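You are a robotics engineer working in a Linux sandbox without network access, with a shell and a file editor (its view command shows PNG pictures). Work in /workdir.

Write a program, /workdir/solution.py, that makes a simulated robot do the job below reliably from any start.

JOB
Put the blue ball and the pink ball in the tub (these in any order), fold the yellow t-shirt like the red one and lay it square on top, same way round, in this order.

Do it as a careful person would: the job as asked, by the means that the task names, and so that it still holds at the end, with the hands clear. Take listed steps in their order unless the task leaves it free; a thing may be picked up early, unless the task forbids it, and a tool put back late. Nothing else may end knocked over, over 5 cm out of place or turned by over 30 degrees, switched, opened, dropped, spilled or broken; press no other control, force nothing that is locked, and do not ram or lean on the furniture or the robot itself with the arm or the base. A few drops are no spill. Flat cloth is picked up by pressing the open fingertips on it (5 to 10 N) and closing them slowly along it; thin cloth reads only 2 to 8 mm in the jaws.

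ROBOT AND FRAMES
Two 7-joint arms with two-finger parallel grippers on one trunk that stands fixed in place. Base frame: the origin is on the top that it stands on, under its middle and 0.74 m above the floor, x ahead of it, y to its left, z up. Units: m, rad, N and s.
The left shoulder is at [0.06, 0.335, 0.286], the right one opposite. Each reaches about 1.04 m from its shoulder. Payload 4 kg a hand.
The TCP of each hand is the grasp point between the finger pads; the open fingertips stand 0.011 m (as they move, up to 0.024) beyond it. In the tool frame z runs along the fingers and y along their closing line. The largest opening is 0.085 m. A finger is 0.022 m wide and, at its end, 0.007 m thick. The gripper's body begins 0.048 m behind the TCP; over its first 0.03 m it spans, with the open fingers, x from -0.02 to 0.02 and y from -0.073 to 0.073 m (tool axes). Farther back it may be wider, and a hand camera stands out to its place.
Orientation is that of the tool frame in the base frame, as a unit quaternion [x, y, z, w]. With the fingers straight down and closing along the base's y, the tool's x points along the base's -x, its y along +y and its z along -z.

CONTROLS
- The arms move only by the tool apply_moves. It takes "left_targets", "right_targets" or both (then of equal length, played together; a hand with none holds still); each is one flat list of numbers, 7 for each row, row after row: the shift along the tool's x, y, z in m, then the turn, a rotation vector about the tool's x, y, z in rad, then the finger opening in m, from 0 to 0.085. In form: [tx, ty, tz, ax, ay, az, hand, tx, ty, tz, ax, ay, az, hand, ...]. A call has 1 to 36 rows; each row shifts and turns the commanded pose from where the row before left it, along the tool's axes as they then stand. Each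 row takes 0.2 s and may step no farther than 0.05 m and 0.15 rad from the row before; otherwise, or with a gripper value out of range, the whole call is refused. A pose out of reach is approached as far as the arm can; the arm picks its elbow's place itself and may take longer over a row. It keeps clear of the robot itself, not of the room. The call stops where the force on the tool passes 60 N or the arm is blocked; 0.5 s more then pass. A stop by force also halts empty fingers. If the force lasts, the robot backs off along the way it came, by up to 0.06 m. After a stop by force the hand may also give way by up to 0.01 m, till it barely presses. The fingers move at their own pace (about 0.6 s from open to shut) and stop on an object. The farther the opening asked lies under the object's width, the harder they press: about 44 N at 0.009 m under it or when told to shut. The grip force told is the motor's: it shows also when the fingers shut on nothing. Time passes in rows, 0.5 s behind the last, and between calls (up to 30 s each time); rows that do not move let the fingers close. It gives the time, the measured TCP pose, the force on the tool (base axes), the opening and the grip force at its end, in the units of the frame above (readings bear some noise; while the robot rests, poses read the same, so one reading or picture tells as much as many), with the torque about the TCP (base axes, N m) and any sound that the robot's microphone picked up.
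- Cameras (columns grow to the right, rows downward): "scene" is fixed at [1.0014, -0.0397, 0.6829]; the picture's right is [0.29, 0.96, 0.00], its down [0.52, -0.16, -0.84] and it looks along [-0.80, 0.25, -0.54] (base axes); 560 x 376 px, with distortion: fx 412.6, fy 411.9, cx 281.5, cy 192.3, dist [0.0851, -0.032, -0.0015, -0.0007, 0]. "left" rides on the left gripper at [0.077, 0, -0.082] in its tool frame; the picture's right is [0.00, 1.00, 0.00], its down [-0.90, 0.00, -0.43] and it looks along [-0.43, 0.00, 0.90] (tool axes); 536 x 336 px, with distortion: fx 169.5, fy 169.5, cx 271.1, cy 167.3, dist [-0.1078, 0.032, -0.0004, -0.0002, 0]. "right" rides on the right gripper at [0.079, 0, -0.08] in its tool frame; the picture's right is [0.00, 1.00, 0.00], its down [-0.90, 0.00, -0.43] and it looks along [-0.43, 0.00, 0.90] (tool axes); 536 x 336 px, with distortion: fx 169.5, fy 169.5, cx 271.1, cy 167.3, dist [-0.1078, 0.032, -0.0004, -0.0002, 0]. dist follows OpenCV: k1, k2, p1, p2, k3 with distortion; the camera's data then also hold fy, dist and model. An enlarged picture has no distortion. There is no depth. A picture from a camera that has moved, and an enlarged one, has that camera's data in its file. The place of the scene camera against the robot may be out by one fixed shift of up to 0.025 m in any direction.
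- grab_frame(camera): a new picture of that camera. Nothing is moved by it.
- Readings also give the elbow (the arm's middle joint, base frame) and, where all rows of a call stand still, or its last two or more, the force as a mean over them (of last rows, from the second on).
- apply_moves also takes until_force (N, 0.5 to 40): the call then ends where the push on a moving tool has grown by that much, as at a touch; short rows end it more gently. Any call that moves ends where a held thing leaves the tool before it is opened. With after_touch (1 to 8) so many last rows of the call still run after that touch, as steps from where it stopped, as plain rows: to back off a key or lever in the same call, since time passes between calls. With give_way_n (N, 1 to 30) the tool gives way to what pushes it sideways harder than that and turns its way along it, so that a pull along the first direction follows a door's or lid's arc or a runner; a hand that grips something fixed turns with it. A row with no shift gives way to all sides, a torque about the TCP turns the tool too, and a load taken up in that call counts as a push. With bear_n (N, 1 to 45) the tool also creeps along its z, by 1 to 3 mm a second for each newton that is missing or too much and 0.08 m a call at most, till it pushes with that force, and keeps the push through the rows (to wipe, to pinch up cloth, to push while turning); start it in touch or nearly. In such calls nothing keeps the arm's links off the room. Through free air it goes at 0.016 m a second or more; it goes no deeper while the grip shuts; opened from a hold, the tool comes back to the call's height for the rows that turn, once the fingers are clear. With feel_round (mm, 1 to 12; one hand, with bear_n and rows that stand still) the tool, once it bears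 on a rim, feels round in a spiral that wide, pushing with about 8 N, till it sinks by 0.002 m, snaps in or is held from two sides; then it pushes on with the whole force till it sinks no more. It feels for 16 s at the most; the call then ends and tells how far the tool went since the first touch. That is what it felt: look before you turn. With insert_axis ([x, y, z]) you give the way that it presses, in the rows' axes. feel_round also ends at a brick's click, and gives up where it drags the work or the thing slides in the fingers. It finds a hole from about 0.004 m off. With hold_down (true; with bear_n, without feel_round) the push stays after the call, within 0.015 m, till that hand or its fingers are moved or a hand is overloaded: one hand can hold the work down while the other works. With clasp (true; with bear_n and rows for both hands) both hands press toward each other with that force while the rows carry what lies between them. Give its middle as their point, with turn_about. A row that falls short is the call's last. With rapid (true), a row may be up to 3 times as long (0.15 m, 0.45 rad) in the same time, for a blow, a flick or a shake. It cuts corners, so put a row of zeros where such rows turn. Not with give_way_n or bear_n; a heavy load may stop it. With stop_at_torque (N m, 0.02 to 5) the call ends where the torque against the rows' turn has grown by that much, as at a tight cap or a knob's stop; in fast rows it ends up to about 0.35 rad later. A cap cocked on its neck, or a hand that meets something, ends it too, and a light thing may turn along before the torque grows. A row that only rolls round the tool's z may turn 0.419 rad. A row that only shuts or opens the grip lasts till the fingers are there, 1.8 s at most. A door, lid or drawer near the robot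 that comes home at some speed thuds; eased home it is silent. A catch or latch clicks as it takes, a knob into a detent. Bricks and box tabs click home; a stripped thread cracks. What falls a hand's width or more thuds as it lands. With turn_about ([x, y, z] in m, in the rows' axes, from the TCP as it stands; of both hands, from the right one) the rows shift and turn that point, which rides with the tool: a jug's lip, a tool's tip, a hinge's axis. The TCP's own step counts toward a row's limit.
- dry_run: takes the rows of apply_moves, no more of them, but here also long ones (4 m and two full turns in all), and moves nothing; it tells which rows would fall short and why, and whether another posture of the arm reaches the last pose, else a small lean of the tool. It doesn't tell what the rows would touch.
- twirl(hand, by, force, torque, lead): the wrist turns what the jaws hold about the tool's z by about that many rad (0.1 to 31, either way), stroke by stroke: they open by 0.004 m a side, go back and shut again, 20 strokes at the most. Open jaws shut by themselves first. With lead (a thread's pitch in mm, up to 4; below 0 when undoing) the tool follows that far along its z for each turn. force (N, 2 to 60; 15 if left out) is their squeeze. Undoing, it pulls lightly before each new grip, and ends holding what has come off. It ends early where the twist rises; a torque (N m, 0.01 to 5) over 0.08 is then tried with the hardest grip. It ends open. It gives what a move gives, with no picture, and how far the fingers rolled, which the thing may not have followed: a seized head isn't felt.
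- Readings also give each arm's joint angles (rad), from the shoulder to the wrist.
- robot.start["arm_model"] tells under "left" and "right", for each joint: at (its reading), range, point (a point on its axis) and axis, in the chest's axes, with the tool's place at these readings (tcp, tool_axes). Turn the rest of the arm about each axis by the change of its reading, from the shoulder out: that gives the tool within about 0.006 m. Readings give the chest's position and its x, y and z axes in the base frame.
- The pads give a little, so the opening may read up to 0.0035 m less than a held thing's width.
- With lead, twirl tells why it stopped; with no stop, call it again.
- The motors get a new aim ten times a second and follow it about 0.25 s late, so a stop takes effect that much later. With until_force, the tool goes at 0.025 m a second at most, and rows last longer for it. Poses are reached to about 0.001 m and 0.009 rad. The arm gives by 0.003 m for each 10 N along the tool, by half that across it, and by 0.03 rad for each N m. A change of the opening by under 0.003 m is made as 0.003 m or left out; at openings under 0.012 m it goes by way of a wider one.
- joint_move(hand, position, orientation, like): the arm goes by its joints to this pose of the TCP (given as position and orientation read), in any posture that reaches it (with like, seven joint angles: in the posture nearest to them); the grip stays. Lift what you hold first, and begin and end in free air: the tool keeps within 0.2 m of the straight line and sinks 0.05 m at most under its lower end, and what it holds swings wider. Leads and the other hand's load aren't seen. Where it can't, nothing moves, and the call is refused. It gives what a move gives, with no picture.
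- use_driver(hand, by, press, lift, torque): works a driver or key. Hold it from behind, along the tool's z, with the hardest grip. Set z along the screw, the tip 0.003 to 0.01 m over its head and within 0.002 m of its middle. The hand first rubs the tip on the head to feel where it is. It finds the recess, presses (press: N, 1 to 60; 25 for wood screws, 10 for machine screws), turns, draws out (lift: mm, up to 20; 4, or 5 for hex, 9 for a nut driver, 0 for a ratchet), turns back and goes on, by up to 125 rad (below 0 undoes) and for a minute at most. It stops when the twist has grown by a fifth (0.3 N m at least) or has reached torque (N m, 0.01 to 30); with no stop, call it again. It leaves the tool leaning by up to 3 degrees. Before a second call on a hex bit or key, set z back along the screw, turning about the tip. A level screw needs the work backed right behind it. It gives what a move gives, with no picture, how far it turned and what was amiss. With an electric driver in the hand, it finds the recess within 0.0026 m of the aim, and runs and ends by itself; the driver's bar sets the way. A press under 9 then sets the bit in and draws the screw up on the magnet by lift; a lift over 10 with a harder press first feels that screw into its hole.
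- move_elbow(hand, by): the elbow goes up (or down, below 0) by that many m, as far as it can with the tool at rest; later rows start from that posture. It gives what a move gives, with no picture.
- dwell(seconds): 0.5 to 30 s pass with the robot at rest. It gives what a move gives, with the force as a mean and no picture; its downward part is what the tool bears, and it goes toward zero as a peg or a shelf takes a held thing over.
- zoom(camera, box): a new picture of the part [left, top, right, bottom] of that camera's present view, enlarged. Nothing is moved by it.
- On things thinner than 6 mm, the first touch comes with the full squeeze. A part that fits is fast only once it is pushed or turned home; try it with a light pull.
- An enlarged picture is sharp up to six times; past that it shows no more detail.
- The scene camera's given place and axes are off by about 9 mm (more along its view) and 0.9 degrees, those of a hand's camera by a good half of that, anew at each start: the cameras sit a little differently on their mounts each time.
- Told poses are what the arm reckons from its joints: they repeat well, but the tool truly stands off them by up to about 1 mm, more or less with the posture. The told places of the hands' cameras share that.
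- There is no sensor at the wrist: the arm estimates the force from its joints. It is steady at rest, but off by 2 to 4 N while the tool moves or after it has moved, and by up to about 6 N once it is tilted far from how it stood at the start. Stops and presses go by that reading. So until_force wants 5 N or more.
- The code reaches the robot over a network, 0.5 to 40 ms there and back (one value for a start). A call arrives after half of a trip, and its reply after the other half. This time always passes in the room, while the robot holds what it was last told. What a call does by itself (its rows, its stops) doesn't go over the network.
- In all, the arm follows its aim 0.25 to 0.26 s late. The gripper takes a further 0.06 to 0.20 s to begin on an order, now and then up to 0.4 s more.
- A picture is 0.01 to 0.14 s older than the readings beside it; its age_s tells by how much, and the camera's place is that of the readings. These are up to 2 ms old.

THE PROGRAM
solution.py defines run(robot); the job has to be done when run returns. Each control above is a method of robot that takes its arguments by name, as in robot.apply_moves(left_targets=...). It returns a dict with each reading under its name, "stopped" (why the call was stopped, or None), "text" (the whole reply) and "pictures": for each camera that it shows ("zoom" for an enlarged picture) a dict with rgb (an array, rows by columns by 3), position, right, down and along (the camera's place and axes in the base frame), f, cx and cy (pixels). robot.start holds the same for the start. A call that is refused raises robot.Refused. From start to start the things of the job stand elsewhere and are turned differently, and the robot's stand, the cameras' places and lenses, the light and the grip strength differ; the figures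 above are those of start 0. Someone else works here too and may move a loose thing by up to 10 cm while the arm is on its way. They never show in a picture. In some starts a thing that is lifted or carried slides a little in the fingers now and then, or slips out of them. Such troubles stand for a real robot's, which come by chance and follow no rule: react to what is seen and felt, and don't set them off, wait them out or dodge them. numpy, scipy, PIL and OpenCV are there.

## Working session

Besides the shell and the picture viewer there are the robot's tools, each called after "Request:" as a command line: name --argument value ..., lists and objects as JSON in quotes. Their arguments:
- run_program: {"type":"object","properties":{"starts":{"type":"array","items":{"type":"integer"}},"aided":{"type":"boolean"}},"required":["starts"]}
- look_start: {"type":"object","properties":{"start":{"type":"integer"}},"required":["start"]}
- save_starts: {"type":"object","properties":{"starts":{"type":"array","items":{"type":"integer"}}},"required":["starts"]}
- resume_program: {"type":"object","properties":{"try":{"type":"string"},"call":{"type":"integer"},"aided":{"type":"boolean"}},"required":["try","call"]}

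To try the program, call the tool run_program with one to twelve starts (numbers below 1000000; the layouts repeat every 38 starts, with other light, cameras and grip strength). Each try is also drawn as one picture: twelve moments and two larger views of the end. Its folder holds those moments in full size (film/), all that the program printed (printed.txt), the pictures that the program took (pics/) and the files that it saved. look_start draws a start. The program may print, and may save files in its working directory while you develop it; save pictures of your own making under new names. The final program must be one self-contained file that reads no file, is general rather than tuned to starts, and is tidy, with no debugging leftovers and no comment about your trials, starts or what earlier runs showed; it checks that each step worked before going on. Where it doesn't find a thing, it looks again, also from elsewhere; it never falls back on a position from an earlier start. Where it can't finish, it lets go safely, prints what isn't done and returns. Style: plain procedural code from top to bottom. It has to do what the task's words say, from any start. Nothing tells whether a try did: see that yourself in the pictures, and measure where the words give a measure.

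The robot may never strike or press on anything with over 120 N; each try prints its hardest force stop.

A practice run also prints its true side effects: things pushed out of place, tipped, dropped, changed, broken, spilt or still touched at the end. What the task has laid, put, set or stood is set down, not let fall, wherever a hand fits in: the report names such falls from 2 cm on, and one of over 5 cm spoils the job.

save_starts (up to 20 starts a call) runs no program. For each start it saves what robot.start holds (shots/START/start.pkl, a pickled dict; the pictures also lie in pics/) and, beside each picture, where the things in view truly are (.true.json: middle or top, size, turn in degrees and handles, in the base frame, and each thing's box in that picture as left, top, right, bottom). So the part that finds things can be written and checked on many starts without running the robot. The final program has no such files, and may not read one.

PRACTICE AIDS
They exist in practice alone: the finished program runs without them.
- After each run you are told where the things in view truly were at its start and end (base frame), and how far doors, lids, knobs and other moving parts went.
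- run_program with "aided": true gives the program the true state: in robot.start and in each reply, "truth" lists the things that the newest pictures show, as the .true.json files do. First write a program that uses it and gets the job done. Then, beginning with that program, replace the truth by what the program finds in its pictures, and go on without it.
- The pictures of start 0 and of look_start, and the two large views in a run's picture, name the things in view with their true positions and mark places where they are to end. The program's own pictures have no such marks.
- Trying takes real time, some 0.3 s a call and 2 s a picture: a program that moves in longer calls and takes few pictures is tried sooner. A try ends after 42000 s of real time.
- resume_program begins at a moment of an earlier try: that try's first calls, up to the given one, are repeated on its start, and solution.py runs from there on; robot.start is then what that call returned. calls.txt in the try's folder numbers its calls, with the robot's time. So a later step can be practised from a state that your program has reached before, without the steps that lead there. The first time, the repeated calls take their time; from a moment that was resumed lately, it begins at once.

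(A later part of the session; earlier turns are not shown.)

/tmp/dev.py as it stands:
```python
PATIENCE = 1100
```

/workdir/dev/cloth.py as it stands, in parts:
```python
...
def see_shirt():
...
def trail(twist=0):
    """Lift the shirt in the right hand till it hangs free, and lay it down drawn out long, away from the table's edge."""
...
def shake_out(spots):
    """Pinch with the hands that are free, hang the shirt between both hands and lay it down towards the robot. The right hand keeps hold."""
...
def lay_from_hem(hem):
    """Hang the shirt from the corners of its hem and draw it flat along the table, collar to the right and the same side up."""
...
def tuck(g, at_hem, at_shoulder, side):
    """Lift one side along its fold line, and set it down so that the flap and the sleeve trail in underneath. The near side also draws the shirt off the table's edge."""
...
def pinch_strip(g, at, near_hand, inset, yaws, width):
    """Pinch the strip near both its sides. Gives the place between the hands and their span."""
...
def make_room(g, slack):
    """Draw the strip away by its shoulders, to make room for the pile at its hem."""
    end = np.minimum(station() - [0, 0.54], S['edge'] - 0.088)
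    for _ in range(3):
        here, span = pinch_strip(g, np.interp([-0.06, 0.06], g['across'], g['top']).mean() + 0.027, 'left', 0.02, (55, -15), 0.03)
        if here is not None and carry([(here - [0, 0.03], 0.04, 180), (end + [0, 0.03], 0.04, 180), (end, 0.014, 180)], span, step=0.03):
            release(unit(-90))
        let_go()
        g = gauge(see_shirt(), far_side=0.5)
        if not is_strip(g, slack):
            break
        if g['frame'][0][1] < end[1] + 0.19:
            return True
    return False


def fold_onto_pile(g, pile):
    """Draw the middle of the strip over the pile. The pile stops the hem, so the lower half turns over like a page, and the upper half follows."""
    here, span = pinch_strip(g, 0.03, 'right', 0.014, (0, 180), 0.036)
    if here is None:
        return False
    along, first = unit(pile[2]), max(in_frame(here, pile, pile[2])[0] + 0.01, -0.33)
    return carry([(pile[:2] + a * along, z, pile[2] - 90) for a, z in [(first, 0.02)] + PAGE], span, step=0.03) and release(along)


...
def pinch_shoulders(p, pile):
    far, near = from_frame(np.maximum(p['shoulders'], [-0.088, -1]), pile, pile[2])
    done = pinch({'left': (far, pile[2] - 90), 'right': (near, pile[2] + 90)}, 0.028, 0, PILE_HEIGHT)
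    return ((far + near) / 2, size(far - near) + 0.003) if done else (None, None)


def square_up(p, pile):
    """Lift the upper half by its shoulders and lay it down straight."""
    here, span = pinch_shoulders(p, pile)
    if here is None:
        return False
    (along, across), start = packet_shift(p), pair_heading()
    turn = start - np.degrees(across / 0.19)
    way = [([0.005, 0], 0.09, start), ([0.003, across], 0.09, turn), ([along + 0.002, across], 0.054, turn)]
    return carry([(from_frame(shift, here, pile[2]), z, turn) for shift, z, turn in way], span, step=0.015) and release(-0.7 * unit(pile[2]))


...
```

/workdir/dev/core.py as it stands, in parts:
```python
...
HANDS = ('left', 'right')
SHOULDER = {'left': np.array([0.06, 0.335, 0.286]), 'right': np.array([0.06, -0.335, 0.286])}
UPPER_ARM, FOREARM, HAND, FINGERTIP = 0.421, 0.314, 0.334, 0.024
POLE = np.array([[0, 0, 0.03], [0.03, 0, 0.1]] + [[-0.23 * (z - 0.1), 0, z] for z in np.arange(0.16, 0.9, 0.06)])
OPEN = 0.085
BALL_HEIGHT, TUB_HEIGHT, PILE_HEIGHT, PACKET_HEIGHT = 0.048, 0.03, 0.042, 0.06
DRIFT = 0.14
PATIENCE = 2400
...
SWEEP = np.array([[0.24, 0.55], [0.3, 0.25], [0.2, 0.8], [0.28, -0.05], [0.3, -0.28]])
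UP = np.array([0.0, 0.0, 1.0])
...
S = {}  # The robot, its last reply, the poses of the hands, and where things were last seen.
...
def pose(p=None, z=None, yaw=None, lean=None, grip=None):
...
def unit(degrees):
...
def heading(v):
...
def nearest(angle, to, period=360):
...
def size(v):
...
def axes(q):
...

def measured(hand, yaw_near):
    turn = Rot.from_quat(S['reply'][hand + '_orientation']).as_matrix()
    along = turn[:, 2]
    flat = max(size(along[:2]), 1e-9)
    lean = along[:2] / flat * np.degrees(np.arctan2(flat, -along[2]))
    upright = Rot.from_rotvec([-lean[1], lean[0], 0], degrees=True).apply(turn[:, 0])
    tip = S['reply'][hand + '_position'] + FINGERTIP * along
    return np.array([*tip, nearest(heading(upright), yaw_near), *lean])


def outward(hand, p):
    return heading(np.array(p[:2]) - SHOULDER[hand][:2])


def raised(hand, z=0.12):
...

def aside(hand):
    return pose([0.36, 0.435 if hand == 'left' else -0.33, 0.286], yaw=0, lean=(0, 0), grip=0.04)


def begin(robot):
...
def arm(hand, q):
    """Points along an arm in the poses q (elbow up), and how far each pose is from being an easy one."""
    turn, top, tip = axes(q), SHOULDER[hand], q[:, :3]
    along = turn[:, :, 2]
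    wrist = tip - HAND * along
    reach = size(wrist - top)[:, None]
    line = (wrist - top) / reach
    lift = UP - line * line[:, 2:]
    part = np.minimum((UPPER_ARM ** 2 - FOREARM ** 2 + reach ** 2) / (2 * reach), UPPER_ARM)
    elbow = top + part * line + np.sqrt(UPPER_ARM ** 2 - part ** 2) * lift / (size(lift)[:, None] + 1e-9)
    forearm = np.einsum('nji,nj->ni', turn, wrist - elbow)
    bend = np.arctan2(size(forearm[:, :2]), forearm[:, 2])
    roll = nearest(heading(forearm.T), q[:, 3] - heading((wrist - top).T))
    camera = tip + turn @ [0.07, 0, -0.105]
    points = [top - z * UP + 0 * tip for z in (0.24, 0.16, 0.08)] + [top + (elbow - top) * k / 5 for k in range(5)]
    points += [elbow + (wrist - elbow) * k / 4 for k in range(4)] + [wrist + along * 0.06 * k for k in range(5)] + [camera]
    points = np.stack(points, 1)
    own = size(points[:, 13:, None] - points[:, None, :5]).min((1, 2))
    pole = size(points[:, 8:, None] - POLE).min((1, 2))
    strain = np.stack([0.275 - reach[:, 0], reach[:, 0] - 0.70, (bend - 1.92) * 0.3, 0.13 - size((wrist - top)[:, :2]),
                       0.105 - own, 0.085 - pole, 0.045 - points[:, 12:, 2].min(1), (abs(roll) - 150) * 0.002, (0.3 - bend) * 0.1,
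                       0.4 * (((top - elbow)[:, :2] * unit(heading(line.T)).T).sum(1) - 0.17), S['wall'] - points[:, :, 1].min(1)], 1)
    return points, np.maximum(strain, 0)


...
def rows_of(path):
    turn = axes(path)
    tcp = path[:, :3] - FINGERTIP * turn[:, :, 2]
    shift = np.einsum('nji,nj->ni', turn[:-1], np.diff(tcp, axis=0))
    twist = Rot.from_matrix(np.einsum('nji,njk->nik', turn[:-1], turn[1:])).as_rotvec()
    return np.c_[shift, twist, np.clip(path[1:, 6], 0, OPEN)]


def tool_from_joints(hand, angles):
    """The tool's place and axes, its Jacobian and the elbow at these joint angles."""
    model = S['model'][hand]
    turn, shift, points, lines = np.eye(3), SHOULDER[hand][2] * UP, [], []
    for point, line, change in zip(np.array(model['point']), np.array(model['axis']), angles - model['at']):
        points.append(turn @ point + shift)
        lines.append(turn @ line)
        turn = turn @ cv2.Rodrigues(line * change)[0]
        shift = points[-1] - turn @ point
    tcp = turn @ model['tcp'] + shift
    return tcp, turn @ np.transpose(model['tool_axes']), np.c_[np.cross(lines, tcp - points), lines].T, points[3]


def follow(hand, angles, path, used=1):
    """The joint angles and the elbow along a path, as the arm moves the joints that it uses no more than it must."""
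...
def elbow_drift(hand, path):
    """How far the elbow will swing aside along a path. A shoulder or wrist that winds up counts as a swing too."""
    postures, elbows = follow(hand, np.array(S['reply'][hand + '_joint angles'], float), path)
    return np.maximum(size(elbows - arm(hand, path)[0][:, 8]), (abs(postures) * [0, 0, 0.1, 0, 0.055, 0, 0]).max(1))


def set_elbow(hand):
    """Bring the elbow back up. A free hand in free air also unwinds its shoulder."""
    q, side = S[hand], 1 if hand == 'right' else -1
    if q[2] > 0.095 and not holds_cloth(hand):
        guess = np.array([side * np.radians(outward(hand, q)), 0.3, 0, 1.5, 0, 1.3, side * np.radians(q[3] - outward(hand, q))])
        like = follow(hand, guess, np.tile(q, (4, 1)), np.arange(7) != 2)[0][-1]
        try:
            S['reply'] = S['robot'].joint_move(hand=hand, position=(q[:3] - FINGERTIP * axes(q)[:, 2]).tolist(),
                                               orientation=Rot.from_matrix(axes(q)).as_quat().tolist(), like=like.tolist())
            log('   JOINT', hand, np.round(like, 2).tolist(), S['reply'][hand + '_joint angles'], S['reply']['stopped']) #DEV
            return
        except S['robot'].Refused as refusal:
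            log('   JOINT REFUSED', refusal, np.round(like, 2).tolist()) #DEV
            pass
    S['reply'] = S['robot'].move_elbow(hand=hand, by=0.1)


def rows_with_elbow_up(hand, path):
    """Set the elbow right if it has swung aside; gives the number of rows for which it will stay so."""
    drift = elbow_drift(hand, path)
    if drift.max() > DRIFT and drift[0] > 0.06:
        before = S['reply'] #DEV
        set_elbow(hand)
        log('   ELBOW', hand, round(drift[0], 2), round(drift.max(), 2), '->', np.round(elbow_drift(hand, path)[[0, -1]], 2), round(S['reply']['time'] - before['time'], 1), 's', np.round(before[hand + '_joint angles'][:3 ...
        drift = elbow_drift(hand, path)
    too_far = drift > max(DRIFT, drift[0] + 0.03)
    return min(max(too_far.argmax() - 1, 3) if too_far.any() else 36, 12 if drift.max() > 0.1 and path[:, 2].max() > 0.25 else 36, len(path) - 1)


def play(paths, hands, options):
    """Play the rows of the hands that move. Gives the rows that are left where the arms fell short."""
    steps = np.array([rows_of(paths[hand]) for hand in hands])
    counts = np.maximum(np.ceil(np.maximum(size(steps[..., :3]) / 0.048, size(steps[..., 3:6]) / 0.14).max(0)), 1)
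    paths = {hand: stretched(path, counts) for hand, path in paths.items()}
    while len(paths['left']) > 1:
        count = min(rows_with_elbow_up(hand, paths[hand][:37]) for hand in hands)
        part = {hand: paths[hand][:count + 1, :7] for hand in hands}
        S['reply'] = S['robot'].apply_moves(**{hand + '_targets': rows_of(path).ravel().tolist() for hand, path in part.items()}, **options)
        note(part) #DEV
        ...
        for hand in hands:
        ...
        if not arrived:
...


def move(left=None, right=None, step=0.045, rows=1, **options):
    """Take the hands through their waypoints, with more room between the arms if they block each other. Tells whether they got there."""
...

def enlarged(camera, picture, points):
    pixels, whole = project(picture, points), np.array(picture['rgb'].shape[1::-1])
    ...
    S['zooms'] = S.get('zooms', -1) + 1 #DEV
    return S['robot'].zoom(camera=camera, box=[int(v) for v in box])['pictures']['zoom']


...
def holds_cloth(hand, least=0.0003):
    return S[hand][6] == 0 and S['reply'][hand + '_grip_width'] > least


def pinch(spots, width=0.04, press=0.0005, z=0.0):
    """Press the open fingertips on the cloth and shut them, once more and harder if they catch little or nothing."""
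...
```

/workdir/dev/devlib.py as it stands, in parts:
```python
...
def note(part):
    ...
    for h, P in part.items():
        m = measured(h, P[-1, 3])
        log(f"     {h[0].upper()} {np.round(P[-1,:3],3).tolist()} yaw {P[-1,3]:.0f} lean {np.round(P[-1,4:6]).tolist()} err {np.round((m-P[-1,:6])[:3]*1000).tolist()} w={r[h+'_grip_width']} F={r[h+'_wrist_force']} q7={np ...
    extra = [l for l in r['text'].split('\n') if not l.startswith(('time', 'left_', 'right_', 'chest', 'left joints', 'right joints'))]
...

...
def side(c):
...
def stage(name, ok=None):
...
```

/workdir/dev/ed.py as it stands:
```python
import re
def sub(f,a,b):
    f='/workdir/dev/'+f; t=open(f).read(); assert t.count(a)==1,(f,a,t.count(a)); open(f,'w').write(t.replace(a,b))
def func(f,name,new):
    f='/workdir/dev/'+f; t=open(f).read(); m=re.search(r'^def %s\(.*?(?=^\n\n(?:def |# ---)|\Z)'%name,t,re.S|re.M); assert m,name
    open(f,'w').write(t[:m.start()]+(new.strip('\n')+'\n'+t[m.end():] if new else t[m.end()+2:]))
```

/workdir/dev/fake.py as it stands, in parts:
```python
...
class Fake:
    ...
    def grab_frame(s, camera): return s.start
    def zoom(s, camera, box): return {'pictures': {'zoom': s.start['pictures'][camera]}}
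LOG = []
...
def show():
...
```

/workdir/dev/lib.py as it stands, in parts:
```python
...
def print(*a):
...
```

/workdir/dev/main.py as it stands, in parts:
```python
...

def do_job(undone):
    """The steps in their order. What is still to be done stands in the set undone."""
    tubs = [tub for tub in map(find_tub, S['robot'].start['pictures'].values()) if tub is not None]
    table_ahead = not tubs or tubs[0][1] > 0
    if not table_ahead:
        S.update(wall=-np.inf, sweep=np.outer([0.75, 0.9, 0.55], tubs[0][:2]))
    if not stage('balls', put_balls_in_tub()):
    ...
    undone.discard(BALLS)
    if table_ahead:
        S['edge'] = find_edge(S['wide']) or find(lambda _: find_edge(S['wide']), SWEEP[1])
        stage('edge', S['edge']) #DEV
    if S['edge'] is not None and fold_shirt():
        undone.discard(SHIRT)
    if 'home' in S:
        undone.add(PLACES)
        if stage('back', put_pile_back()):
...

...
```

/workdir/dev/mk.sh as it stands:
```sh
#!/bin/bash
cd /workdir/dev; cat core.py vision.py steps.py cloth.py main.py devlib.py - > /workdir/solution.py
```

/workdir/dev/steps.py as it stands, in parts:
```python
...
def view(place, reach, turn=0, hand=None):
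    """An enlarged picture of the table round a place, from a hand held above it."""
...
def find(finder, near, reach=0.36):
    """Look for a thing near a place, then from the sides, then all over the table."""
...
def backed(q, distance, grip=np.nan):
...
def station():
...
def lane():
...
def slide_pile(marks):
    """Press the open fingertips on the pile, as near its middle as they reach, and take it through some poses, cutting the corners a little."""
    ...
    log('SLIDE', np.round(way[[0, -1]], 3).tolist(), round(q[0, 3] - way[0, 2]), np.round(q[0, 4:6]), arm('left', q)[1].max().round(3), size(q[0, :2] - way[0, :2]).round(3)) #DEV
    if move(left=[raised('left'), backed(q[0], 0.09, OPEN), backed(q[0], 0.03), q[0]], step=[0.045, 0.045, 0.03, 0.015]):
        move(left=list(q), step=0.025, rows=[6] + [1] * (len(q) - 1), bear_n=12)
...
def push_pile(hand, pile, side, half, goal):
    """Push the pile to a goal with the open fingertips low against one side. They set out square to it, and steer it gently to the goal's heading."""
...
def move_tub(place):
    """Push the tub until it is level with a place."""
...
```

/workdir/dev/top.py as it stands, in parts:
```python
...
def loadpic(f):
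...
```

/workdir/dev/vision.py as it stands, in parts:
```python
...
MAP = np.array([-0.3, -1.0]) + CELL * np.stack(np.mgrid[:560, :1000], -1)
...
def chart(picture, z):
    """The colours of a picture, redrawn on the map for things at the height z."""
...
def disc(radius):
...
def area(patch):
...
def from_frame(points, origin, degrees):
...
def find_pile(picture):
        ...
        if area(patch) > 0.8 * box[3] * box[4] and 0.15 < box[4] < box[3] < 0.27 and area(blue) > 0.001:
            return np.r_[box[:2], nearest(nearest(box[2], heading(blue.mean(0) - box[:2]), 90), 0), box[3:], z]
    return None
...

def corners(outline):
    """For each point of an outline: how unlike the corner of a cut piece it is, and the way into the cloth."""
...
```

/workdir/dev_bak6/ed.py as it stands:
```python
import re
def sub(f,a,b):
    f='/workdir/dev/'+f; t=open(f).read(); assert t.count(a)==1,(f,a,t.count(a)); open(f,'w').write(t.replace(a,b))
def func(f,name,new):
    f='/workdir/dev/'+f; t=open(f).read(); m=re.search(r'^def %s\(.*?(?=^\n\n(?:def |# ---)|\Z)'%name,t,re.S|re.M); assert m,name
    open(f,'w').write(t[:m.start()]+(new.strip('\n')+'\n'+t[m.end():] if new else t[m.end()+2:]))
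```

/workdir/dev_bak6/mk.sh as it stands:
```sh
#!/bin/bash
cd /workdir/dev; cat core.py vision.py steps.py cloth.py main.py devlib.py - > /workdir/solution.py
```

```bash
cd /workdir/dev && python - <<'E'
from ed import *
sub('cloth.py',"way = [([0.005, 0], 0.09, start), ([0.003, across], 0.09, turn), ([along + 0.002, across], 0.054, turn)]",
    "way = [([0.012, 0], 0.085, start), ([0.012, across], 0.085, turn), ([1.4 * along + 0.01, across], 0.054, turn)]")
func('core.py','measured','''
def in_base(q):
    """The TCP and the tool's axes of poses, in the base frame."""
    turn = axes(q)
    return (q[..., :3] - FINGERTIP * turn[..., 2] - S['shift']) @ S['turn'], S['turn'].T @ turn * S['flip']


def reading(hand, name):
    return S['reply'][S['real'][hand] + '_' + name]


def measured(hand, yaw_near):
    turn = S['turn'] @ Rot.from_quat(reading(hand, 'orientation')).as_matrix() * S['flip']
    along = turn[:, 2]
    flat = max(size(along[:2]), 1e-9)
    lean = along[:2] / flat * np.degrees(np.arctan2(flat, -along[2]))
    upright = Rot.from_rotvec([-lean[1], lean[0], 0], degrees=True).apply(turn[:, 0])
    tip = in_work(reading(hand, 'position')) + FINGERTIP * along
    return np.array([*tip, nearest(heading(upright), yaw_near), *lean])
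''')
sub('core.py','def in_base(q):','''def in_work(points):
    return points @ S['turn'].T + S['shift']


def in_base(q):''')
func('core.py','aside','''
def aside(hand):
    return pose(S['rest'][hand][:2], 0.286, S['rest'][hand][2], (0, 0), 0.04)
''')
func('core.py','begin','''
def use_frame(turn, shift):
    """Work in the frame that a matrix and a shift make of the base frame. In a mirror image the hands swap their names."""
    sense = round(np.linalg.det(turn))
    S.update(turn=turn, shift=shift, flip=[1, sense, 1], real=dict(zip(HANDS, HANDS[::sense])), shoulder={}, model={})
    for hand, real in S['real'].items():
        model = S['robot'].start['arm_model'][real]
        S['shoulder'][hand] = in_work(SHOULDER[real])
        S['model'][hand] = {'point': in_work(model['point'] + CHEST), 'axis': sense * (model['axis'] @ turn.T),
                            'tcp': in_work(model['tcp'] + CHEST), 'tool': turn @ np.transpose(model['tool_axes']) * S['flip']}
        roll = np.degrees(reading(hand, 'joint angles')[6]) * (1 if hand == 'right' else -1)
        S[hand] = np.r_[measured(hand, outward(hand, measured(hand, 0)) + roll), OPEN]
        width = reading(hand, 'grip_width'); S[hand][6] = OPEN if width > 0.08 else 0 if width < 0.012 else width #DEV


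def begin(robot):
    robot.start.setdefault('arm_model', pickle.load(open('/workdir/shots/25/start.pkl', 'rb'))['arm_model']) #DEV
    S.update(robot=robot, reply=robot.start, offset={}, edge=None, pile=None, sweep=SWEEP, wall=([0, 1, 0], -0.48),
             rest={'left': (0.36, 0.435, 0), 'right': (0.36, -0.33, 0)})
    use_frame(np.eye(3), np.zeros(3))
''')
for f in ('core.py','steps.py'):
    t=open(f).read(); open(f,'w').write(t.replace("np.eye(3), SHOULDER[hand][2] * UP, [], []","np.eye(3), np.zeros(3), [], []").replace("SHOULDER[hand]","S['shoulder'][hand]").replace("S['reply'][hand + '_grip_width']","reading(hand, 'grip_width')").replace("S['reply'][hand + '_joint angles']","reading(hand, 'joint angles')"))
sub('core.py',"SHOULDER = {'left': np.array([0.06, 0.335, 0.286]), 'right': np.array([0.06, -0.335, 0.286])}","CHEST = np.array([0, 0, 0.286])\nSHOULDER = {'left': CHEST + [0.06, 0.335, 0], 'right': CHEST + [0.06, -0.335, 0]}")
sub('core.py',"None] - POLE)","None] - in_work(POLE))")
sub('core.py',"S['wall'] - points[:, :, 1].min(1)]","S['wall'][1] - (points @ S['wall'][0]).min(1)]")
sub('core.py',"zip(np.array(model['point']), np.array(model['axis']), angles - model['at'])","zip(model['point'], model['axis'], angles - model['at'])")
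sub('core.py',"S['model'][hand] = {'point'","S['model'][hand] = {'at': model['at'], 'point'")
sub('core.py',"return tcp, turn @ np.transpose(model['tool_axes']),","return tcp, turn @ model['tool'],")
sub('core.py',"""    turn = axes(path)
    tcp = path[:, :3] - FINGERTIP * turn[:, :, 2]
""","    tcp, turn = in_base(path)\n")
sub('core.py',"""        guess = np.array([side * np.radians(outward(hand, q)), 0.3, 0, 1.5, 0, 1.3, side * np.radians(q[3] - outward(hand, q))])
        like = follow(hand, guess, np.tile(q, (4, 1)), np.arange(7) != 2)[0][-1]
""","""        swing, roll = side * np.radians([outward(hand, q) - heading(S['turn'][:, 0]), q[3] - outward(hand, q)])
        like = follow(hand, np.array([swing, 0.3, 0, 1.5, 0, 1.3, roll]), np.tile(q, (4, 1)), np.arange(7) != 2)[0][-1]
        tcp, turn = in_base(q)
""")
sub('core.py',"""joint_move(hand=hand, position=(q[:3] - FINGERTIP * axes(q)[:, 2]).tolist(),
                                               orientation=Rot.from_matrix(axes(q)).as_quat().tolist(), like=like.tolist())""",
"joint_move(hand=S['real'][hand], position=tcp.tolist(), orientation=Rot.from_matrix(turn).as_quat().tolist(), like=like.tolist())")
sub('core.py',"move_elbow(hand=hand,","move_elbow(hand=S['real'][hand],")
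sub('core.py',"before[hand + '_joint angles']","before[S['real'][hand] + '_joint angles']")
sub('core.py',"**{hand + '_targets'","**{S['real'][hand] + '_targets'")
func('core.py','photo','''
def placed(picture):
    """A picture with its camera in the work frame."""
    return {**picture, 'position': in_work(picture['position']), **{axis: S['turn'] @ picture[axis] for axis in ('right', 'down', 'along')}}


def photo(hand):
    camera = S['real'][hand]
    S['seen'] = S['robot'].grab_frame(camera=camera) #DEV
    return placed(S['seen']['pictures'][camera]) #DEV
    return placed(S['robot'].grab_frame(camera=camera)['pictures'][camera])
''')
sub('core.py',"def enlarged(camera,","def enlarged(hand,")
sub('core.py',"return S['robot'].zoom(camera=camera, box=[int(v) for v in box])['pictures']['zoom']","return placed(S['robot'].zoom(camera=S['real'][hand], box=[int(v) for v in box])['pictures']['zoom'])")
sub('vision.py','def corners(outline):','''def find_slant(picture, place):
    """The table's open edge near a place on it, however it runs: the heading from it on to the table, and its distance along that."""
    floor = cv2.morphologyEx(chart(picture, 0)['floor'].astype(np.uint8), cv2.MORPH_OPEN, disc(0.024)) > 0
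    floor, ways = MAP[floor & (size(MAP - place) < 0.4)], np.arange(-180, 180, 0.5)
    if area(floor) < 0.03:
        return None
    reaches = (cv2.convexHull(floor.astype(np.float32))[:, 0] @ unit(ways)).max(0)
    best = (place @ unit(ways) - reaches).argmax()
    return ways[best], reaches[best]


def corners(outline):''')
t=open('devlib.py').read()
t=t.replace("""        m = measured(h, P[-1, 3])
""","""        m = measured(h, P[-1, 3]); k = S['real'][h]
""").replace("r[h+'_elbow']","in_work(r[k+'_elbow'])").replace("r[h+'","r[k+'")
open('devlib.py','w').write(t)
sub('main.py','def do_job(undone):','''def work_aslant(way, edge):
    """Set up the work for a table that runs off to the right, with the wall along its far side. In a mirror image, turned nearly along
    the table, the pile lies to the left of the shirt as it does on a table ahead. The hands keep off the wall as they do off an edge."""
    back = edge + TABLE_DEPTH
    centre = from_frame([back - 0.282, -0.33], np.zeros(2), way)
    turn = np.array([[*unit(way - 10), 0], [*unit(way - 100), 0], UP])
    use_frame(turn, [0.28, 0, 0] - turn[:, :2] @ centre)
    off_wall = -turn[:, :2] @ unit(way)
    S.update(edge=0.41, sweep=SWEEP - [0.06, 0.05], wall=(off_wall, off_wall @ S['shift'] + 0.05 - back),
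             rest={'left': (0.03, 0.33, 45), 'right': (0.31, -0.29, 90)})


def do_job(undone):''')
sub('main.py',"S.update(wall=-np.inf,","S.update(wall=(UP, -np.inf),")
sub('main.py',"""        stage('edge', S['edge']) #DEV
""","""        stage('edge', S['edge']) #DEV
    elif slant := find(lambda _: find_slant(S['wide'], S['sweep'][2]), S['sweep'][2]):
        stage('slant', slant) #DEV
        work_aslant(*slant)
""")
sub('core.py',"DRIFT = 0.14","TABLE_DEPTH = 0.686\nDRIFT = 0.14")
E
cd /workdir; dev/mk.sh < /tmp/dev.py; cat > /tmp/f19.py <<'E'
import sys; sys.path[:0]=['/workdir/dev','/workdir']
from top import loadpic
from fake import *
np.set_printoptions(precision=3,suppress=True,linewidth=200)
def setup19():
    LOG.clear(); m.log = lambda *a: LOG.append(' '.join(map(str, a))); m.rows_with_elbow_up = lambda h, p: len(p) - 1
    S.clear(); begin(Fake(19)); S['wall']=(UP,-np.inf); view(np.array([.54,-.77])*.55,.36); LOG.clear(); work_aslant(45,-0.274)
if __name__=='__main__':
    for f in ('003','018','033'): print(find_slant(loadpic(f'/workdir/runs/055_start19/pics/{f}_right.png'),np.array([.54,-.77])*.55))
    setup19(); print(S['shoulder'],S['left'],S['right'],S['wall'],in_work(POLE)[[0,1,-1]], in_work(np.array([[.097,-.163,0],[.54,-.77,0],[.6,-.5,0]])))
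    print(tool_from_joints('right',np.array(reading('right','joint angles')))[:2], axes(S['right']))
    view([0.235,0],.39,0,'right'); show()
    view([0.235,0.03],.39,0,'left'); show()
E
python /tmp/f19.py
```

```text
(np.float64(44.0), np.float64(-0.26496532704879733))
(np.float64(44.0), np.float64(-0.26496532704879733))
(np.float64(44.0), np.float64(-0.2641683408363399))
{'left': array([-0.048,  0.006,  0.286]), 'right': array([ 0.336, -0.542,  0.286])} [ 0.043  0.178  0.366 35.     6.199  4.34   0.085] [ 0.639 -0.452  0.286 35.     0.     0.     0.04 ] (array([-0.985,  0.174,  0.   ]), np.float64(-0.5077461708434182)) [[ 0.095 -0.302  0.03 ]
 [ 0.119 -0.285  0.1  ]
 [-0.052 -0.405  0.88 ]] [[ 0.081 -0.113  0.   ]
 [ 0.095  0.638  0.   ]
 [ 0.299  0.451  0.   ]]
(array([0.438, 0.003, 0.369]), array([[-0.819, -0.574,  0.   ],
       [-0.574,  0.819, -0.   ],
       [ 0.   , -0.   , -1.   ]])) [[ 0.819  0.574 -0.   ]
 [ 0.574 -0.819 -0.   ]
 [ 0.    -0.    -1.   ]]
[t=19.9 n=28 strain 0.250@21]  L [0.03, 0.33, 0.286] yaw 45 lean [0.0, 0.0] R [0.195, 0.0, 0.369] yaw 0 lean [4.0, 0.0]
[t=25.6 n=26 strain 0.004@12]  L [0.172, 0.03, 0.366] yaw 0 lean [8.0, 0.0] R [0.31, -0.29, 0.286] yaw 90 lean [0.0, 0.0]
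```

```bash
cd /workdir/dev && python - <<'E'
from ed import *
sub('main.py',"S.update(wall=(UP, -np.inf), sweep=np.outer([0.75, 0.9, 0.55], tubs[0][:2]))","S.update(wall=(UP, -np.inf), sweep=np.outer([0.75, 0.9, 0.55], tubs[0][:2]), rest={hand: S[hand][[0, 1, 3]] for hand in HANDS})")
E
cd ..; dev/mk.sh < /tmp/dev.py; cat > /tmp/g19.py <<'E'
from f19 import *
setup19(); view([0.235,0],.39,0,'right'); print('view'); show()
pinch({'right':(np.array([0.14,-0.13]),60)},0.03); trail(-60); print('trail'); show()
view([0.235,0.03],.39,0,'left'); show()
shake_out({'left':(np.array([0.2,0.08]),20)}); print('shake'); show()
view([0.235,0.03],.39,0,'left'); show()
shake_out({'left':(np.array([0.38,0.08]),20)}); print('shake2'); show()
lay_from_hem(np.array([[0.4,0.16],[0.4,-0.16]])); print('lay'); show()
E
cd /tmp; python g19.py
```

```text
view
[t=19.9 n=28 strain 0.250@21]  L [0.03, 0.33, 0.286] yaw 45 lean [0.0, 0.0] R [0.195, 0.0, 0.369] yaw 0 lean [4.0, 0.0]
trail
[t=24.6 n=21 strain 0.004@12]  L [0.03, 0.33, 0.286] yaw 45 lean [0.0, 0.0] R [0.14, -0.13, 0.0] yaw 60 lean [0.0, 0.0]
[t=32.3 n=36 strain 0.000@12]  R [0.343, -0.32, 0.07] yaw 0 lean [-6.0, -4.0]
[t=35.0 n=11 strain 0.000@11]  L [0.172, 0.03, 0.366] yaw 0 lean [8.0, 0.0]
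shake
ACT l[20  8]
[t=38.3 n=14 strain 0.000@11]  L [0.2, 0.08, 0.002] yaw 20 lean [-9.0, -3.0]
[t=44.4 n=28 strain 0.000@11]  L [0.15, 0.215, 0.05] yaw 0 lean [0.0, 0.0] R [0.15, -0.215, 0.05] yaw -20 lean [-1.0, -0.0]
[t=46.3 n=7 strain 0.000@8]  L [0.15, 0.215, 0.11] yaw 0 lean [-1.0, -1.0]
[t=48.8 n=10 strain 0.000@0]  L [0.172, 0.03, 0.366] yaw 0 lean [8.0, 0.0]
shake2
ACT l[38  8]
[t=52.3 n=15 strain 0.000@0]  L [0.38, 0.08, 0.0] yaw 20 lean [0.0, 0.0]
[t=58.6 n=29 strain 0.000@2]  L [0.15, 0.207, 0.05] yaw 58 lean [0.0, 0.0] R [0.15, -0.207, 0.05] yaw 18 lean [-0.0, -0.0]
[t=60.5 n=7 strain 0.000@8]  L [0.15, 0.207, 0.11] yaw 58 lean [-2.0, -2.0]
lay
[t=62.4 n=7 strain 0.000@16]  R [0.15, -0.207, 0.11] yaw 18 lean [-0.0, -0.0]
[t=69.5 n=33 strain 0.000@0]  L [0.38, 0.14, 0.0] yaw -90 lean [0.0, -0.0] R [0.38, -0.14, 0.0] yaw 90 lean [-0.0, 0.0]
[t=75.2 n=26 strain 0.000@0]  L [0.15, -0.2, 0.46] yaw 0 lean [0.0, -0.0] R [0.43, -0.2, 0.46] yaw 180 lean [-0.0, 0.0]
[t=79.3 n=18 strain 0.000@12]  L [0.14, 0.19, 0.02] yaw 0 lean [-4.0, -3.0] R [0.42, 0.19, 0.02] yaw 180 lean [0.0, 7.0]
[t=81.0 n=6 strain 0.000@12]  L [0.14, 0.19, 0.11] yaw 0 lean [-3.0, -2.0] R [0.42, 0.19, 0.11] yaw 180 lean [1.0, 9.0]
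```

```bash
cd /workdir/dev && python - <<'E'
from ed import *
sub('cloth.py',"""    here, span = pinch_strip(g, 0.03, 'right', 0.014, (0, 180), 0.036)
""","""    near_hand, yaws = ('left', (30, 0)) if S['aslant'] else ('right', (0, 180))
    here, span = pinch_strip(g, 0.03, near_hand, 0.014, yaws, 0.036)
""")
sub('main.py',"""    table_ahead = not tubs or tubs[0][1] > 0
    if not table_ahead:
""","""    S['aslant'] = bool(tubs) and tubs[0][1] < 0
    if S['aslant']:
""")
sub('main.py',"    if table_ahead:\n","    if not S['aslant']:\n")
E
sed -n '/^def turn_pile/,/^def push_pile/p; /^def bring_pile/,$p' steps.py
cd ..; dev/mk.sh < /tmp/dev.py; sed -i "s/S\['wall'\]=(UP,-np.inf);/S.update(wall=(UP,-np.inf),aslant=True,rest={h:S[h][[0,1,3]] for h in HANDS});/" /tmp/f19.py; cat > /tmp/g19.py <<'E'
from f19 import *
setup19(); view([0.235,0],.39,0,'right'); print('view'); show()
def G(c,half):
    return dict(frame=(np.array(c),90),across=np.linspace(-.09,.09,13),top=np.full(13,-.19),hem=np.full(13,.21),along=np.linspace(-.11,.18,12),far=np.full(12,-half),near=np.full(12,half),neck=0)
for h in HANDS:
    turns = outward(h, [.28,0]) + np.array([75, -75]) * (1 if h == 'right' else -1)
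    for t in turns: view([.28,0],.24,t,h)
print('cal'); show()
view([0.235,0],.39,0,'right'); tuck(G([.28,0],.16),.08,.085,1); print('tuck'); show()
view([0.235,0],.39,0,'right'); tuck(G([.28,0],.16),-.08,-.085,-1); print('tuck'); show()
m.see_shirt=lambda: view([0.235,0],.39,0,'right') and None
m.see_shirt(); make_room(G([.28,0],.085),0); print('room'); show()
S['pile']=np.array([.3,.45,160,.22,.18,.042]); view(S['pile'],.3)
slide_pile([S['pile'][:3],[lane(),.26,90],[*station(),90]]); view(S['pile'],.3); print('slide'); show()
m.see_shirt(); fold_onto_pile(G([.29,-.16],.085),S['pile']); print('page'); show()
view(S['pile'],.3)
square_up(dict(shoulders=np.array([[-.085,-.065],[-.085,.065]]),tips=np.array([[-.11,-.05],[-.11,.05]]),fold=np.full(5,.12),far=np.full(9,-.09),near=np.full(9,.09)),S['pile']); print('square'); show()
E
cd /tmp; python g19.py
```

```text
def turn_pile(pile, to):
    """Turn the pile clockwise, with a fingertip low against each of its ends, near opposite corners."""
    ways, count = {}, int((pile[2] - to) / 10) + 2
    turns = np.r_[pile[2], np.linspace(pile[2], to, count), to]
    middles = np.c_[pile[0] + 0 * turns, np.interp(turns, [pile[2] - 40, pile[2]], [0.14, pile[1]])]
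    for hand, side in zip(HANDS, (1, -1)):
        reaches = 0.124 + np.r_[0.03, np.zeros(count), 0.018]
        way = [pose(from_frame([side * reach, -side * 0.06], place, turn), 0.007, turn, -26 * unit(turn / 2) if side > 0 else (20, 0), 0)
               for reach, place, turn in zip(reaches, middles, turns)]
        ways[hand] = [raised(hand), backed(way[0], 0.13), *way, backed(way[-1], 0.13)]
    move(**ways, step=[0.045, 0.045, 0.035] + [0.015] * (count + 1) + [0.045])


def push_pile(hand, pile, side, half, goal):
def bring_pile():
    """Push the tub out of the way, slide the pile out from beside the arm's foot, and then to its station, turning its collar to the right."""
    near = np.array([lane(), S['home'][1]]) if 'home' in S else SWEEP[0] - [0.1, 0]
    for _ in range(7):
        pile, near = see_pile(near), station()
        if pile is None or pile[5] != PILE_HEIGHT:
            break
        if 'home' not in S:
            S['tub'] = tub = find(find_tub, S['tub'], 0.3)
            if tub is None:
                break
            S['home'], S['tub home'] = np.r_[pile[0], max(pile[1], min(pile[1] + 0.02, 0.535)), np.clip(5, pile[2] - 14, pile[2] + 14)], tub[:2]
            way = unit(np.clip(90, nearest(tub[2], 90, 180) - 10, nearest(tub[2], 90, 180) + 10))
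            if not move_tub(tub[:2] + way * max(S['home'][1] + 0.22 - tub[1], 0) / way[1]):
                break
        if pile[1] > 0.35 and pile[0] < lane() - 0.03:
            near = np.array([lane(), min(pile[1] + 0.02, S['home'][1])])
            slide_pile([pile[:3], [*near, S['home'][2]]])
        elif pile[1] > 0.35:
            slide_pile([pile[:3], [lane(), near[1] + 0.05, 90], [*near, 90]])
        elif size(pile[:2] - near) > 0.025 or abs(pile[2] - 90) > 7:
            slide_pile([pile[:3], [near[0], near[1] + abs(pile[2] - 90) / 500, (pile[2] + 90) / 2], [*near, 90]])
        else:
            return True
    return False


def put_pile_back():
    """Turn the pile back and push it home, first past the arm's foot and then in beside it. Then push the tub back too."""
    home, near = S['home'], station() if S['pile'] is None else S['pile']
    corner = np.array([station()[0], min(home[1], 0.645), np.clip(home[2], -3, 8)])
    for _ in range(8):
        pile = see_pile(near)
        if pile is None:
            break
        shift, near = home[:2] - pile[:2], pile[:2]
        if pile[2] > 32 and pile[1] < 0.35:
            turn_pile(pile, 10)
        elif pile[1] < corner[1] - 0.025 and pile[0] > 0.22:
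            near = corner
            push_pile('right', pile, 90, 0.088, corner)
        elif shift[0] < -0.024:
            near = home
            push_pile('left', pile, 180, 0.096, home)
        else:
            return move_tub(S['tub home']) and size(shift) < 0.04
    return False
view
[t=15.4 n=36 strain 0.000@0]  L [0.03, 0.33, 0.286] yaw 45 lean [0.0, 0.0] R [0.229, 0.0, 0.358] yaw 30 lean [3.0, 0.0]
[t=17.1 n=6 strain 0.004@12]  L [0.03, 0.33, 0.286] yaw 45 lean [0.0, 0.0] R [0.195, 0.0, 0.369] yaw 0 lean [4.0, 0.0]
cal
[t=24.8 n=36 strain 0.004@12]  L [0.233, 0.098, 0.355] yaw -60 lean [2.0, -6.0] R [0.31, -0.29, 0.286] yaw 90 lean [0.0, 0.0]
[t=26.1 n=4 strain 0.000@0]  L [0.265, 0.062, 0.366] yaw -76 lean [2.0, -7.0] R [0.31, -0.29, 0.286] yaw 90 lean [0.0, 0.0]
[t=32.8 n=31 strain 0.000@0]  L [0.262, -0.061, 0.366] yaw 74 lean [2.0, 7.0] R [0.31, -0.29, 0.286] yaw 90 lean [0.0, 0.0]
[t=38.7 n=27 strain 0.000@0]  L [0.03, 0.33, 0.286] yaw 45 lean [0.0, 0.0] R [0.343, -0.01, 0.366] yaw 171 lean [-7.0, 1.0]
[t=45.0 n=29 strain 0.000@0]  L [0.03, 0.33, 0.286] yaw 45 lean [0.0, 0.0] R [0.221, -0.023, 0.366] yaw 21 lean [7.0, 3.0]
tuck
[t=46.9 n=7 strain 0.004@12]  L [0.03, 0.33, 0.286] yaw 45 lean [0.0, 0.0] R [0.195, 0.0, 0.369] yaw 0 lean [4.0, 0.0]
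[t=52.0 n=23 strain 0.004@12]  L [0.2, 0.19, 0.001] yaw 90 lean [-0.0, -5.0] R [0.195, -0.16, 0.0] yaw 90 lean [0.0, 0.0]
[t=56.3 n=19 strain 0.000@0]  L [0.205, 0.194, 0.012] yaw 90 lean [-0.0, -1.0] R [0.193, -0.164, 0.012] yaw 90 lean [0.0, 0.0]
[t=58.0 n=6 strain 0.000@8]  L [0.17, 0.194, 0.102] yaw 90 lean [-1.0, -1.0] R [0.158, -0.164, 0.102] yaw 90 lean [0.0, 0.0]
tuck
[t=63.3 n=24 strain 0.004@12]  L [0.03, 0.33, 0.286] yaw 45 lean [0.0, 0.0] R [0.195, 0.0, 0.369] yaw 0 lean [4.0, 0.0]
[t=68.8 n=25 strain 0.004@12]  L [0.36, 0.19, 0.0] yaw 90 lean [0.0, 0.0] R [0.365, -0.16, 0.0] yaw 90 lean [0.0, 0.0]
[t=73.1 n=19 strain 0.000@0]  L [0.355, 0.194, 0.012] yaw 90 lean [0.0, 0.0] R [0.36, -0.164, 0.012] yaw 90 lean [0.0, 0.0]
[t=74.8 n=6 strain 0.000@0]  L [0.39, 0.194, 0.102] yaw 90 lean [0.0, 0.0] R [0.395, -0.164, 0.102] yaw 90 lean [0.0, 0.0]
room
[t=80.9 n=28 strain 0.004@12]  L [0.03, 0.33, 0.286] yaw 45 lean [0.0, 0.0] R [0.195, 0.0, 0.369] yaw 0 lean [4.0, 0.0]
[t=85.4 n=20 strain 0.004@12]  L [0.215, -0.163, 0.001] yaw 55 lean [6.0, 8.0] R [0.345, -0.163, 0.001] yaw -15 lean [-10.0, 3.0]
[t=87.5 n=8 strain 0.000@11]  L [0.223, -0.33, 0.014] yaw 55 lean [4.0, 5.0] R [0.357, -0.33, 0.014] yaw -15 lean [-10.0, -8.0]
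[t=89.2 n=6 strain 0.000@11]  L [0.223, -0.365, 0.104] yaw 55 lean [4.0, 4.0] R [0.357, -0.365, 0.104] yaw -15 lean [-11.0, -13.0]
[t=95.7 n=30 strain 0.004@12]  L [0.03, 0.33, 0.286] yaw 45 lean [0.0, 0.0] R [0.195, 0.0, 0.369] yaw 0 lean [4.0, 0.0]
slide
[t=98.0 n=9 strain 0.004@12]  L [0.24, 0.428, 0.366] yaw 20 lean [7.0, 3.0]
SLIDE [[0.3, 0.45, 160.0], [0.29, 0.21, 90.0]] -140 [0. 0.] 0.0 0.0
[t=100.7 n=11 strain 0.004@12]  L [0.3, 0.45, 0.037] yaw 20 lean [0.0, 0.0]
[t=105.4 n=21 strain 0.067@30]  L [0.29, 0.21, 0.037] yaw -50 lean [0.0, -0.0]
[t=106.5 n=3 strain 0.073@30]  L [0.29, 0.21, 0.117] yaw -50 lean [0.0, 0.0]
[t=113.2 n=31 strain 0.072@30]  L [0.227, 0.21, 0.366] yaw 0 lean [8.0, 0.0] R [0.31, -0.29, 0.286] yaw 90 lean [0.0, 0.0]
page
[t=118.5 n=24 strain 0.004@12]  L [0.03, 0.33, 0.286] yaw 45 lean [0.0, 0.0] R [0.195, 0.0, 0.369] yaw 0 lean [4.0, 0.0]
[t=122.8 n=19 strain 0.004@12]  L [0.219, -0.13, 0.002] yaw 45 lean [11.0, 11.0] R [0.361, -0.13, -0.0] yaw 0 lean [-5.0, -0.0]
[t=130.5 n=36 strain 0.002@39]  L [0.363, -0.12, 0.02] yaw -135 lean [-28.0, -24.0] R [0.217, -0.12, 0.02] yaw -44 lean [-3.0, 9.0]
[t=135.4 n=22 strain 0.001@39]  L [0.363, 0.294, 0.062] yaw -115 lean [-12.0, -8.0] R [0.217, 0.294, 0.062] yaw -52 lean [-5.0, 36.0]
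[t=137.1 n=6 strain 0.000@7]  L [0.363, 0.329, 0.152] yaw -115 lean [-11.0, -4.0] R [0.217, 0.329, 0.152] yaw -52 lean [-9.0, 42.0]
square
[t=144.8 n=36 strain 0.001@39]  L [0.329, 0.299, 0.205] yaw -86 lean [-1.0, 1.0] R [0.31, -0.29, 0.286] yaw 90 lean [0.0, 0.0]
[t=148.5 n=16 strain 0.000@0]  L [0.227, 0.21, 0.366] yaw 0 lean [8.0, 0.0] R [0.31, -0.29, 0.286] yaw 90 lean [0.0, 0.0]
[t=152.6 n=18 strain 0.004@32]  L [0.355, 0.125, 0.048] yaw 30 lean [-22.0, -12.0] R [0.225, 0.125, 0.048] yaw 150 lean [-26.0, 15.0]
[t=154.5 n=7 strain 0.001@38]  L [0.356, 0.126, 0.054] yaw 30 lean [-14.0, -11.0] R [0.223, 0.126, 0.054] yaw 150 lean [-20.0, 15.0]
[t=156.2 n=6 strain 0.000@32]  L [0.356, 0.102, 0.144] yaw 30 lean [-8.0, -11.0] R [0.223, 0.102, 0.144] yaw 150 lean [-18.0, 15.0]
```

```bash
cd /workdir/dev && python - <<'E'
from ed import *
sub('cloth.py',"""    near_hand, yaws = ('left', (30, 0)) if S['aslant'] else ('right', (0, 180))
    here, span = pinch_strip(g, 0.03, near_hand, 0.014, yaws, 0.036)
""","""    here, span = pinch_strip(g, 0.03, 0.014, 0.036, *S['abreast'])
""")
func('cloth.py','pinch_strip','''
def abreast(far, near, way, near_hand, yaws):
    """Spots for the two hands side by side, on a shirt that lies along a heading."""
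    return {hand: (near if hand == near_hand else far, way - 90 + yaw) for hand, yaw in zip(HANDS, yaws)}


def pinch_strip(g, at, inset, width, near_hand, yaws):
    """Pinch the strip near both its sides. Gives the place between the hands and their span."""
    far, near = from_frame([[at, np.interp(at, g['along'], side)] for side in (g['far'] + inset, g['near'] - inset)], *g['frame'])
    if not pinch(abreast(far, near, g['frame'][1], near_hand, yaws), width, 0.002):
        return None, None
    return (far + near) / 2, size(S['left'][:2] - S['right'][:2]) + 0.004
''')
sub('cloth.py',"+ 0.027, 'left', 0.02, (55, -15), 0.03)","+ 0.027, 0.02, 0.03, 'left', (55, -15))")
sub('cloth.py',"pinch({'left': (far, pile[2] - 90), 'right': (near, pile[2] + 90)}, 0.028","pinch(abreast(far, near, pile[2], *S['abreast']), 0.028")
sub('core.py',"'right': (0.36, -0.33, 0)})","'right': (0.36, -0.33, 0)}, abreast=('right', (0, 180)))")
sub('main.py',"'right': (0.31, -0.29, 90)})","'right': (0.31, -0.29, 90)}, abreast=('left', (30, 0)))")
sub('main.py',"S.update(edge=0.41, sweep=SWEEP - [0.06, 0.05], ","S.update(edge=0.41, sweep=SWEEP, tub=in_work(np.r_[S['tub'][:2], 0]), ")
func('steps.py','turn_pile','''
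def turn_pile(pile, to):
    """Turn the pile, with a fingertip low against each of its ends, near opposite corners. Clockwise, the left hand has to keep off its own foot."""
    ways, count, sense = {}, int(abs(pile[2] - to) / 10) + 2, np.sign(to - pile[2])
    turns = np.r_[pile[2], np.linspace(pile[2], to, count), to]
    middles = np.c_[pile[0] + 0 * turns, np.interp(turns, [pile[2] - 40, pile[2]], [0.14, pile[1]])]
    reaches = 0.124 + np.r_[0.03, np.zeros(count), 0.018]
    for hand, side in zip(HANDS, (1, -1)):
        leans = [(0, 6 - 12 * side) if sense > 0 else -26 * unit(turn / 2) if side > 0 else (20, 0) for turn in turns]
        way = [pose(from_frame([side * reach, sense * side * 0.06], place, turn), 0.007, turn, lean, 0)
               for reach, place, turn, lean in zip(reaches, middles, turns, leans)]
        ways[hand] = [raised(hand), backed(way[0], 0.13), *way, backed(way[-1], 0.13)]
    move(**ways, step=[0.045, 0.045, 0.035] + [0.015] * (count + 1) + [0.045])
''')
sub('steps.py',"if move(left=[raised('left'), backed(q[0], 0.09, OPEN), backed(q[0], 0.03), q[0]], step=","if move([raised('left'), backed(q[0], 0.09, OPEN), backed(q[0], 0.03), q[0]], [raised('right')] + [aside('right')] * 3, step=")
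sub('steps.py',"""            S['home'], S['tub home'] = np.r_[pile[0], max(pile[1], min(pile[1] + 0.02, 0.535)), np.clip(5, pile[2] - 14, pile[2] + 14)], tub[:2]
""","""            roomy = np.r_[pile[0], max(pile[1], min(pile[1] + 0.02, 0.535)), np.clip(5, pile[2] - 14, pile[2] + 14)]
            S['home'], S['tub home'] = pile[:3] if S['aslant'] else roomy, tub[:2]
""")
sub('steps.py',"            if not move_tub(tub[:2] + way","            if tub[0] > pile[0] and not move_tub(tub[:2] + way")
sub('steps.py',"""    corner = np.array([station()[0], min(home[1], 0.645), np.clip(home[2], -3, 8)])
""","""    if S['aslant']:
        across, corner = 180, np.r_[home[:2], max(home[2], 168)]
    else:
        across, corner = 0, np.array([station()[0], min(home[1], 0.645), np.clip(home[2], -3, 8)])
""")
sub('steps.py',"""        if pile[2] > 32 and pile[1] < 0.35:
            turn_pile(pile, 10)""","""        if abs(pile[2] - 90) < 58 and pile[1] < 0.35:
            turn_pile(pile, abs(across - 10))""")
sub('steps.py',"push_pile('right', pile, 90, 0.088, corner)","push_pile('right', pile, 90 - across, 0.088, corner)")
sub('vision.py',"- box[:2]), 90), 0), box[3:], z]","- box[:2]), 90), 90), box[3:], z]")
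E
cd ..; dev/mk.sh < /tmp/dev.py; cat >> /tmp/g19.py <<'E'
view(S['pile'],.3); turn_pile(S['pile'],170); S['pile'][2]=168; view(S['pile'],.3); push_pile('right',S['pile'],-90,.088,np.array([.3,.45,168])); view([.3,.45],.3); view([.095,.64],.3); print('back'); show()
E
sed -i "s/aslant=True,/aslant=True,tub=np.array([.54,-.77]),/" /tmp/f19.py
cd /tmp; python g19.py | sed -n '/^slide/,$p'
```

```text
slide
[t=98.0 n=9 strain 0.004@12]  L [0.24, 0.428, 0.366] yaw 20 lean [7.0, 3.0]
SLIDE [[0.3, 0.45, 160.0], [0.29, 0.21, 90.0]] -140 [0. 0.] 0.0 0.0
[t=102.7 n=21 strain 0.004@12]  L [0.3, 0.45, 0.037] yaw 20 lean [0.0, 0.0] R [0.31, -0.29, 0.286] yaw 90 lean [0.0, 0.0]
[t=107.4 n=21 strain 0.000@0]  L [0.29, 0.21, 0.037] yaw -50 lean [0.0, -0.0]
[t=108.5 n=3 strain 0.000@0]  L [0.29, 0.21, 0.117] yaw -50 lean [0.0, 0.0]
[t=112.0 n=15 strain 0.000@0]  L [0.227, 0.21, 0.366] yaw 0 lean [8.0, 0.0]
page
[t=117.3 n=24 strain 0.004@12]  L [0.03, 0.33, 0.286] yaw 45 lean [0.0, 0.0] R [0.195, 0.0, 0.369] yaw 0 lean [4.0, 0.0]
[t=121.6 n=19 strain 0.004@12]  L [0.219, -0.13, 0.002] yaw 45 lean [11.0, 11.0] R [0.361, -0.13, -0.0] yaw 0 lean [-5.0, -0.0]
[t=129.3 n=36 strain 0.002@39]  L [0.363, -0.12, 0.02] yaw -135 lean [-28.0, -24.0] R [0.217, -0.12, 0.02] yaw -44 lean [-3.0, 9.0]
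[t=134.2 n=22 strain 0.001@39]  L [0.363, 0.294, 0.062] yaw -115 lean [-12.0, -8.0] R [0.217, 0.294, 0.062] yaw -52 lean [-5.0, 36.0]
[t=135.9 n=6 strain 0.000@7]  L [0.363, 0.329, 0.152] yaw -115 lean [-11.0, -4.0] R [0.217, 0.329, 0.152] yaw -52 lean [-9.0, 42.0]
square
[t=143.6 n=36 strain 0.001@39]  L [0.329, 0.299, 0.205] yaw -86 lean [-1.0, 1.0] R [0.31, -0.29, 0.286] yaw 90 lean [0.0, 0.0]
[t=147.3 n=16 strain 0.000@0]  L [0.227, 0.21, 0.366] yaw 0 lean [8.0, 0.0] R [0.31, -0.29, 0.286] yaw 90 lean [0.0, 0.0]
[t=153.2 n=27 strain 0.000@39]  L [0.225, 0.125, 0.043] yaw 45 lean [0.0, 0.0] R [0.355, 0.125, 0.047] yaw -15 lean [-19.0, 5.0]
[t=155.1 n=7 strain 0.000@39]  L [0.223, 0.126, 0.054] yaw 45 lean [1.0, -1.0] R [0.356, 0.126, 0.054] yaw -15 lean [-15.0, 4.0]
[t=156.8 n=6 strain 0.000@39]  L [0.223, 0.102, 0.144] yaw 45 lean [2.0, -2.0] R [0.356, 0.102, 0.144] yaw -15 lean [-13.0, 4.0]
back
[t=162.9 n=28 strain 0.000@39]  L [0.227, 0.21, 0.366] yaw 0 lean [8.0, 0.0] R [0.31, -0.29, 0.286] yaw 90 lean [0.0, 0.0]
[t=170.6 n=36 strain 0.000@0]  L [0.154, 0.225, 0.007] yaw 148 lean [0.0, -6.0] R [0.426, 0.195, 0.007] yaw 148 lean [0.0, 18.0]
[t=173.1 n=10 strain 0.002@8]  L [0.14, 0.189, 0.136] yaw 170 lean [0.0, -6.0] R [0.44, 0.204, 0.131] yaw 170 lean [0.0, 18.0]
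[t=180.2 n=33 strain 0.000@0]  L [0.227, 0.21, 0.366] yaw 0 lean [8.0, 0.0]
[t=185.7 n=25 strain 0.023@18]  L [0.03, 0.53, 0.386] yaw 45 lean [0.0, 0.0] R [0.259, 0.065, -0.002] yaw 78 lean [8.0, 39.0]
[t=189.8 n=18 strain 0.023@18]  R [0.276, 0.338, -0.002] yaw 78 lean [8.0, 39.0]
[t=191.3 n=5 strain 0.000@0]  R [0.27, 0.307, 0.17] yaw 78 lean [8.0, 36.0]
[t=196.2 n=22 strain 0.000@12]  L [0.24, 0.428, 0.366] yaw 20 lean [7.0, 3.0] R [0.31, -0.29, 0.286] yaw 90 lean [0.0, 0.0]
[t=198.7 n=10 strain 0.026@1]  L [0.035, 0.618, 0.366] yaw 20 lean [7.0, 3.0]
```

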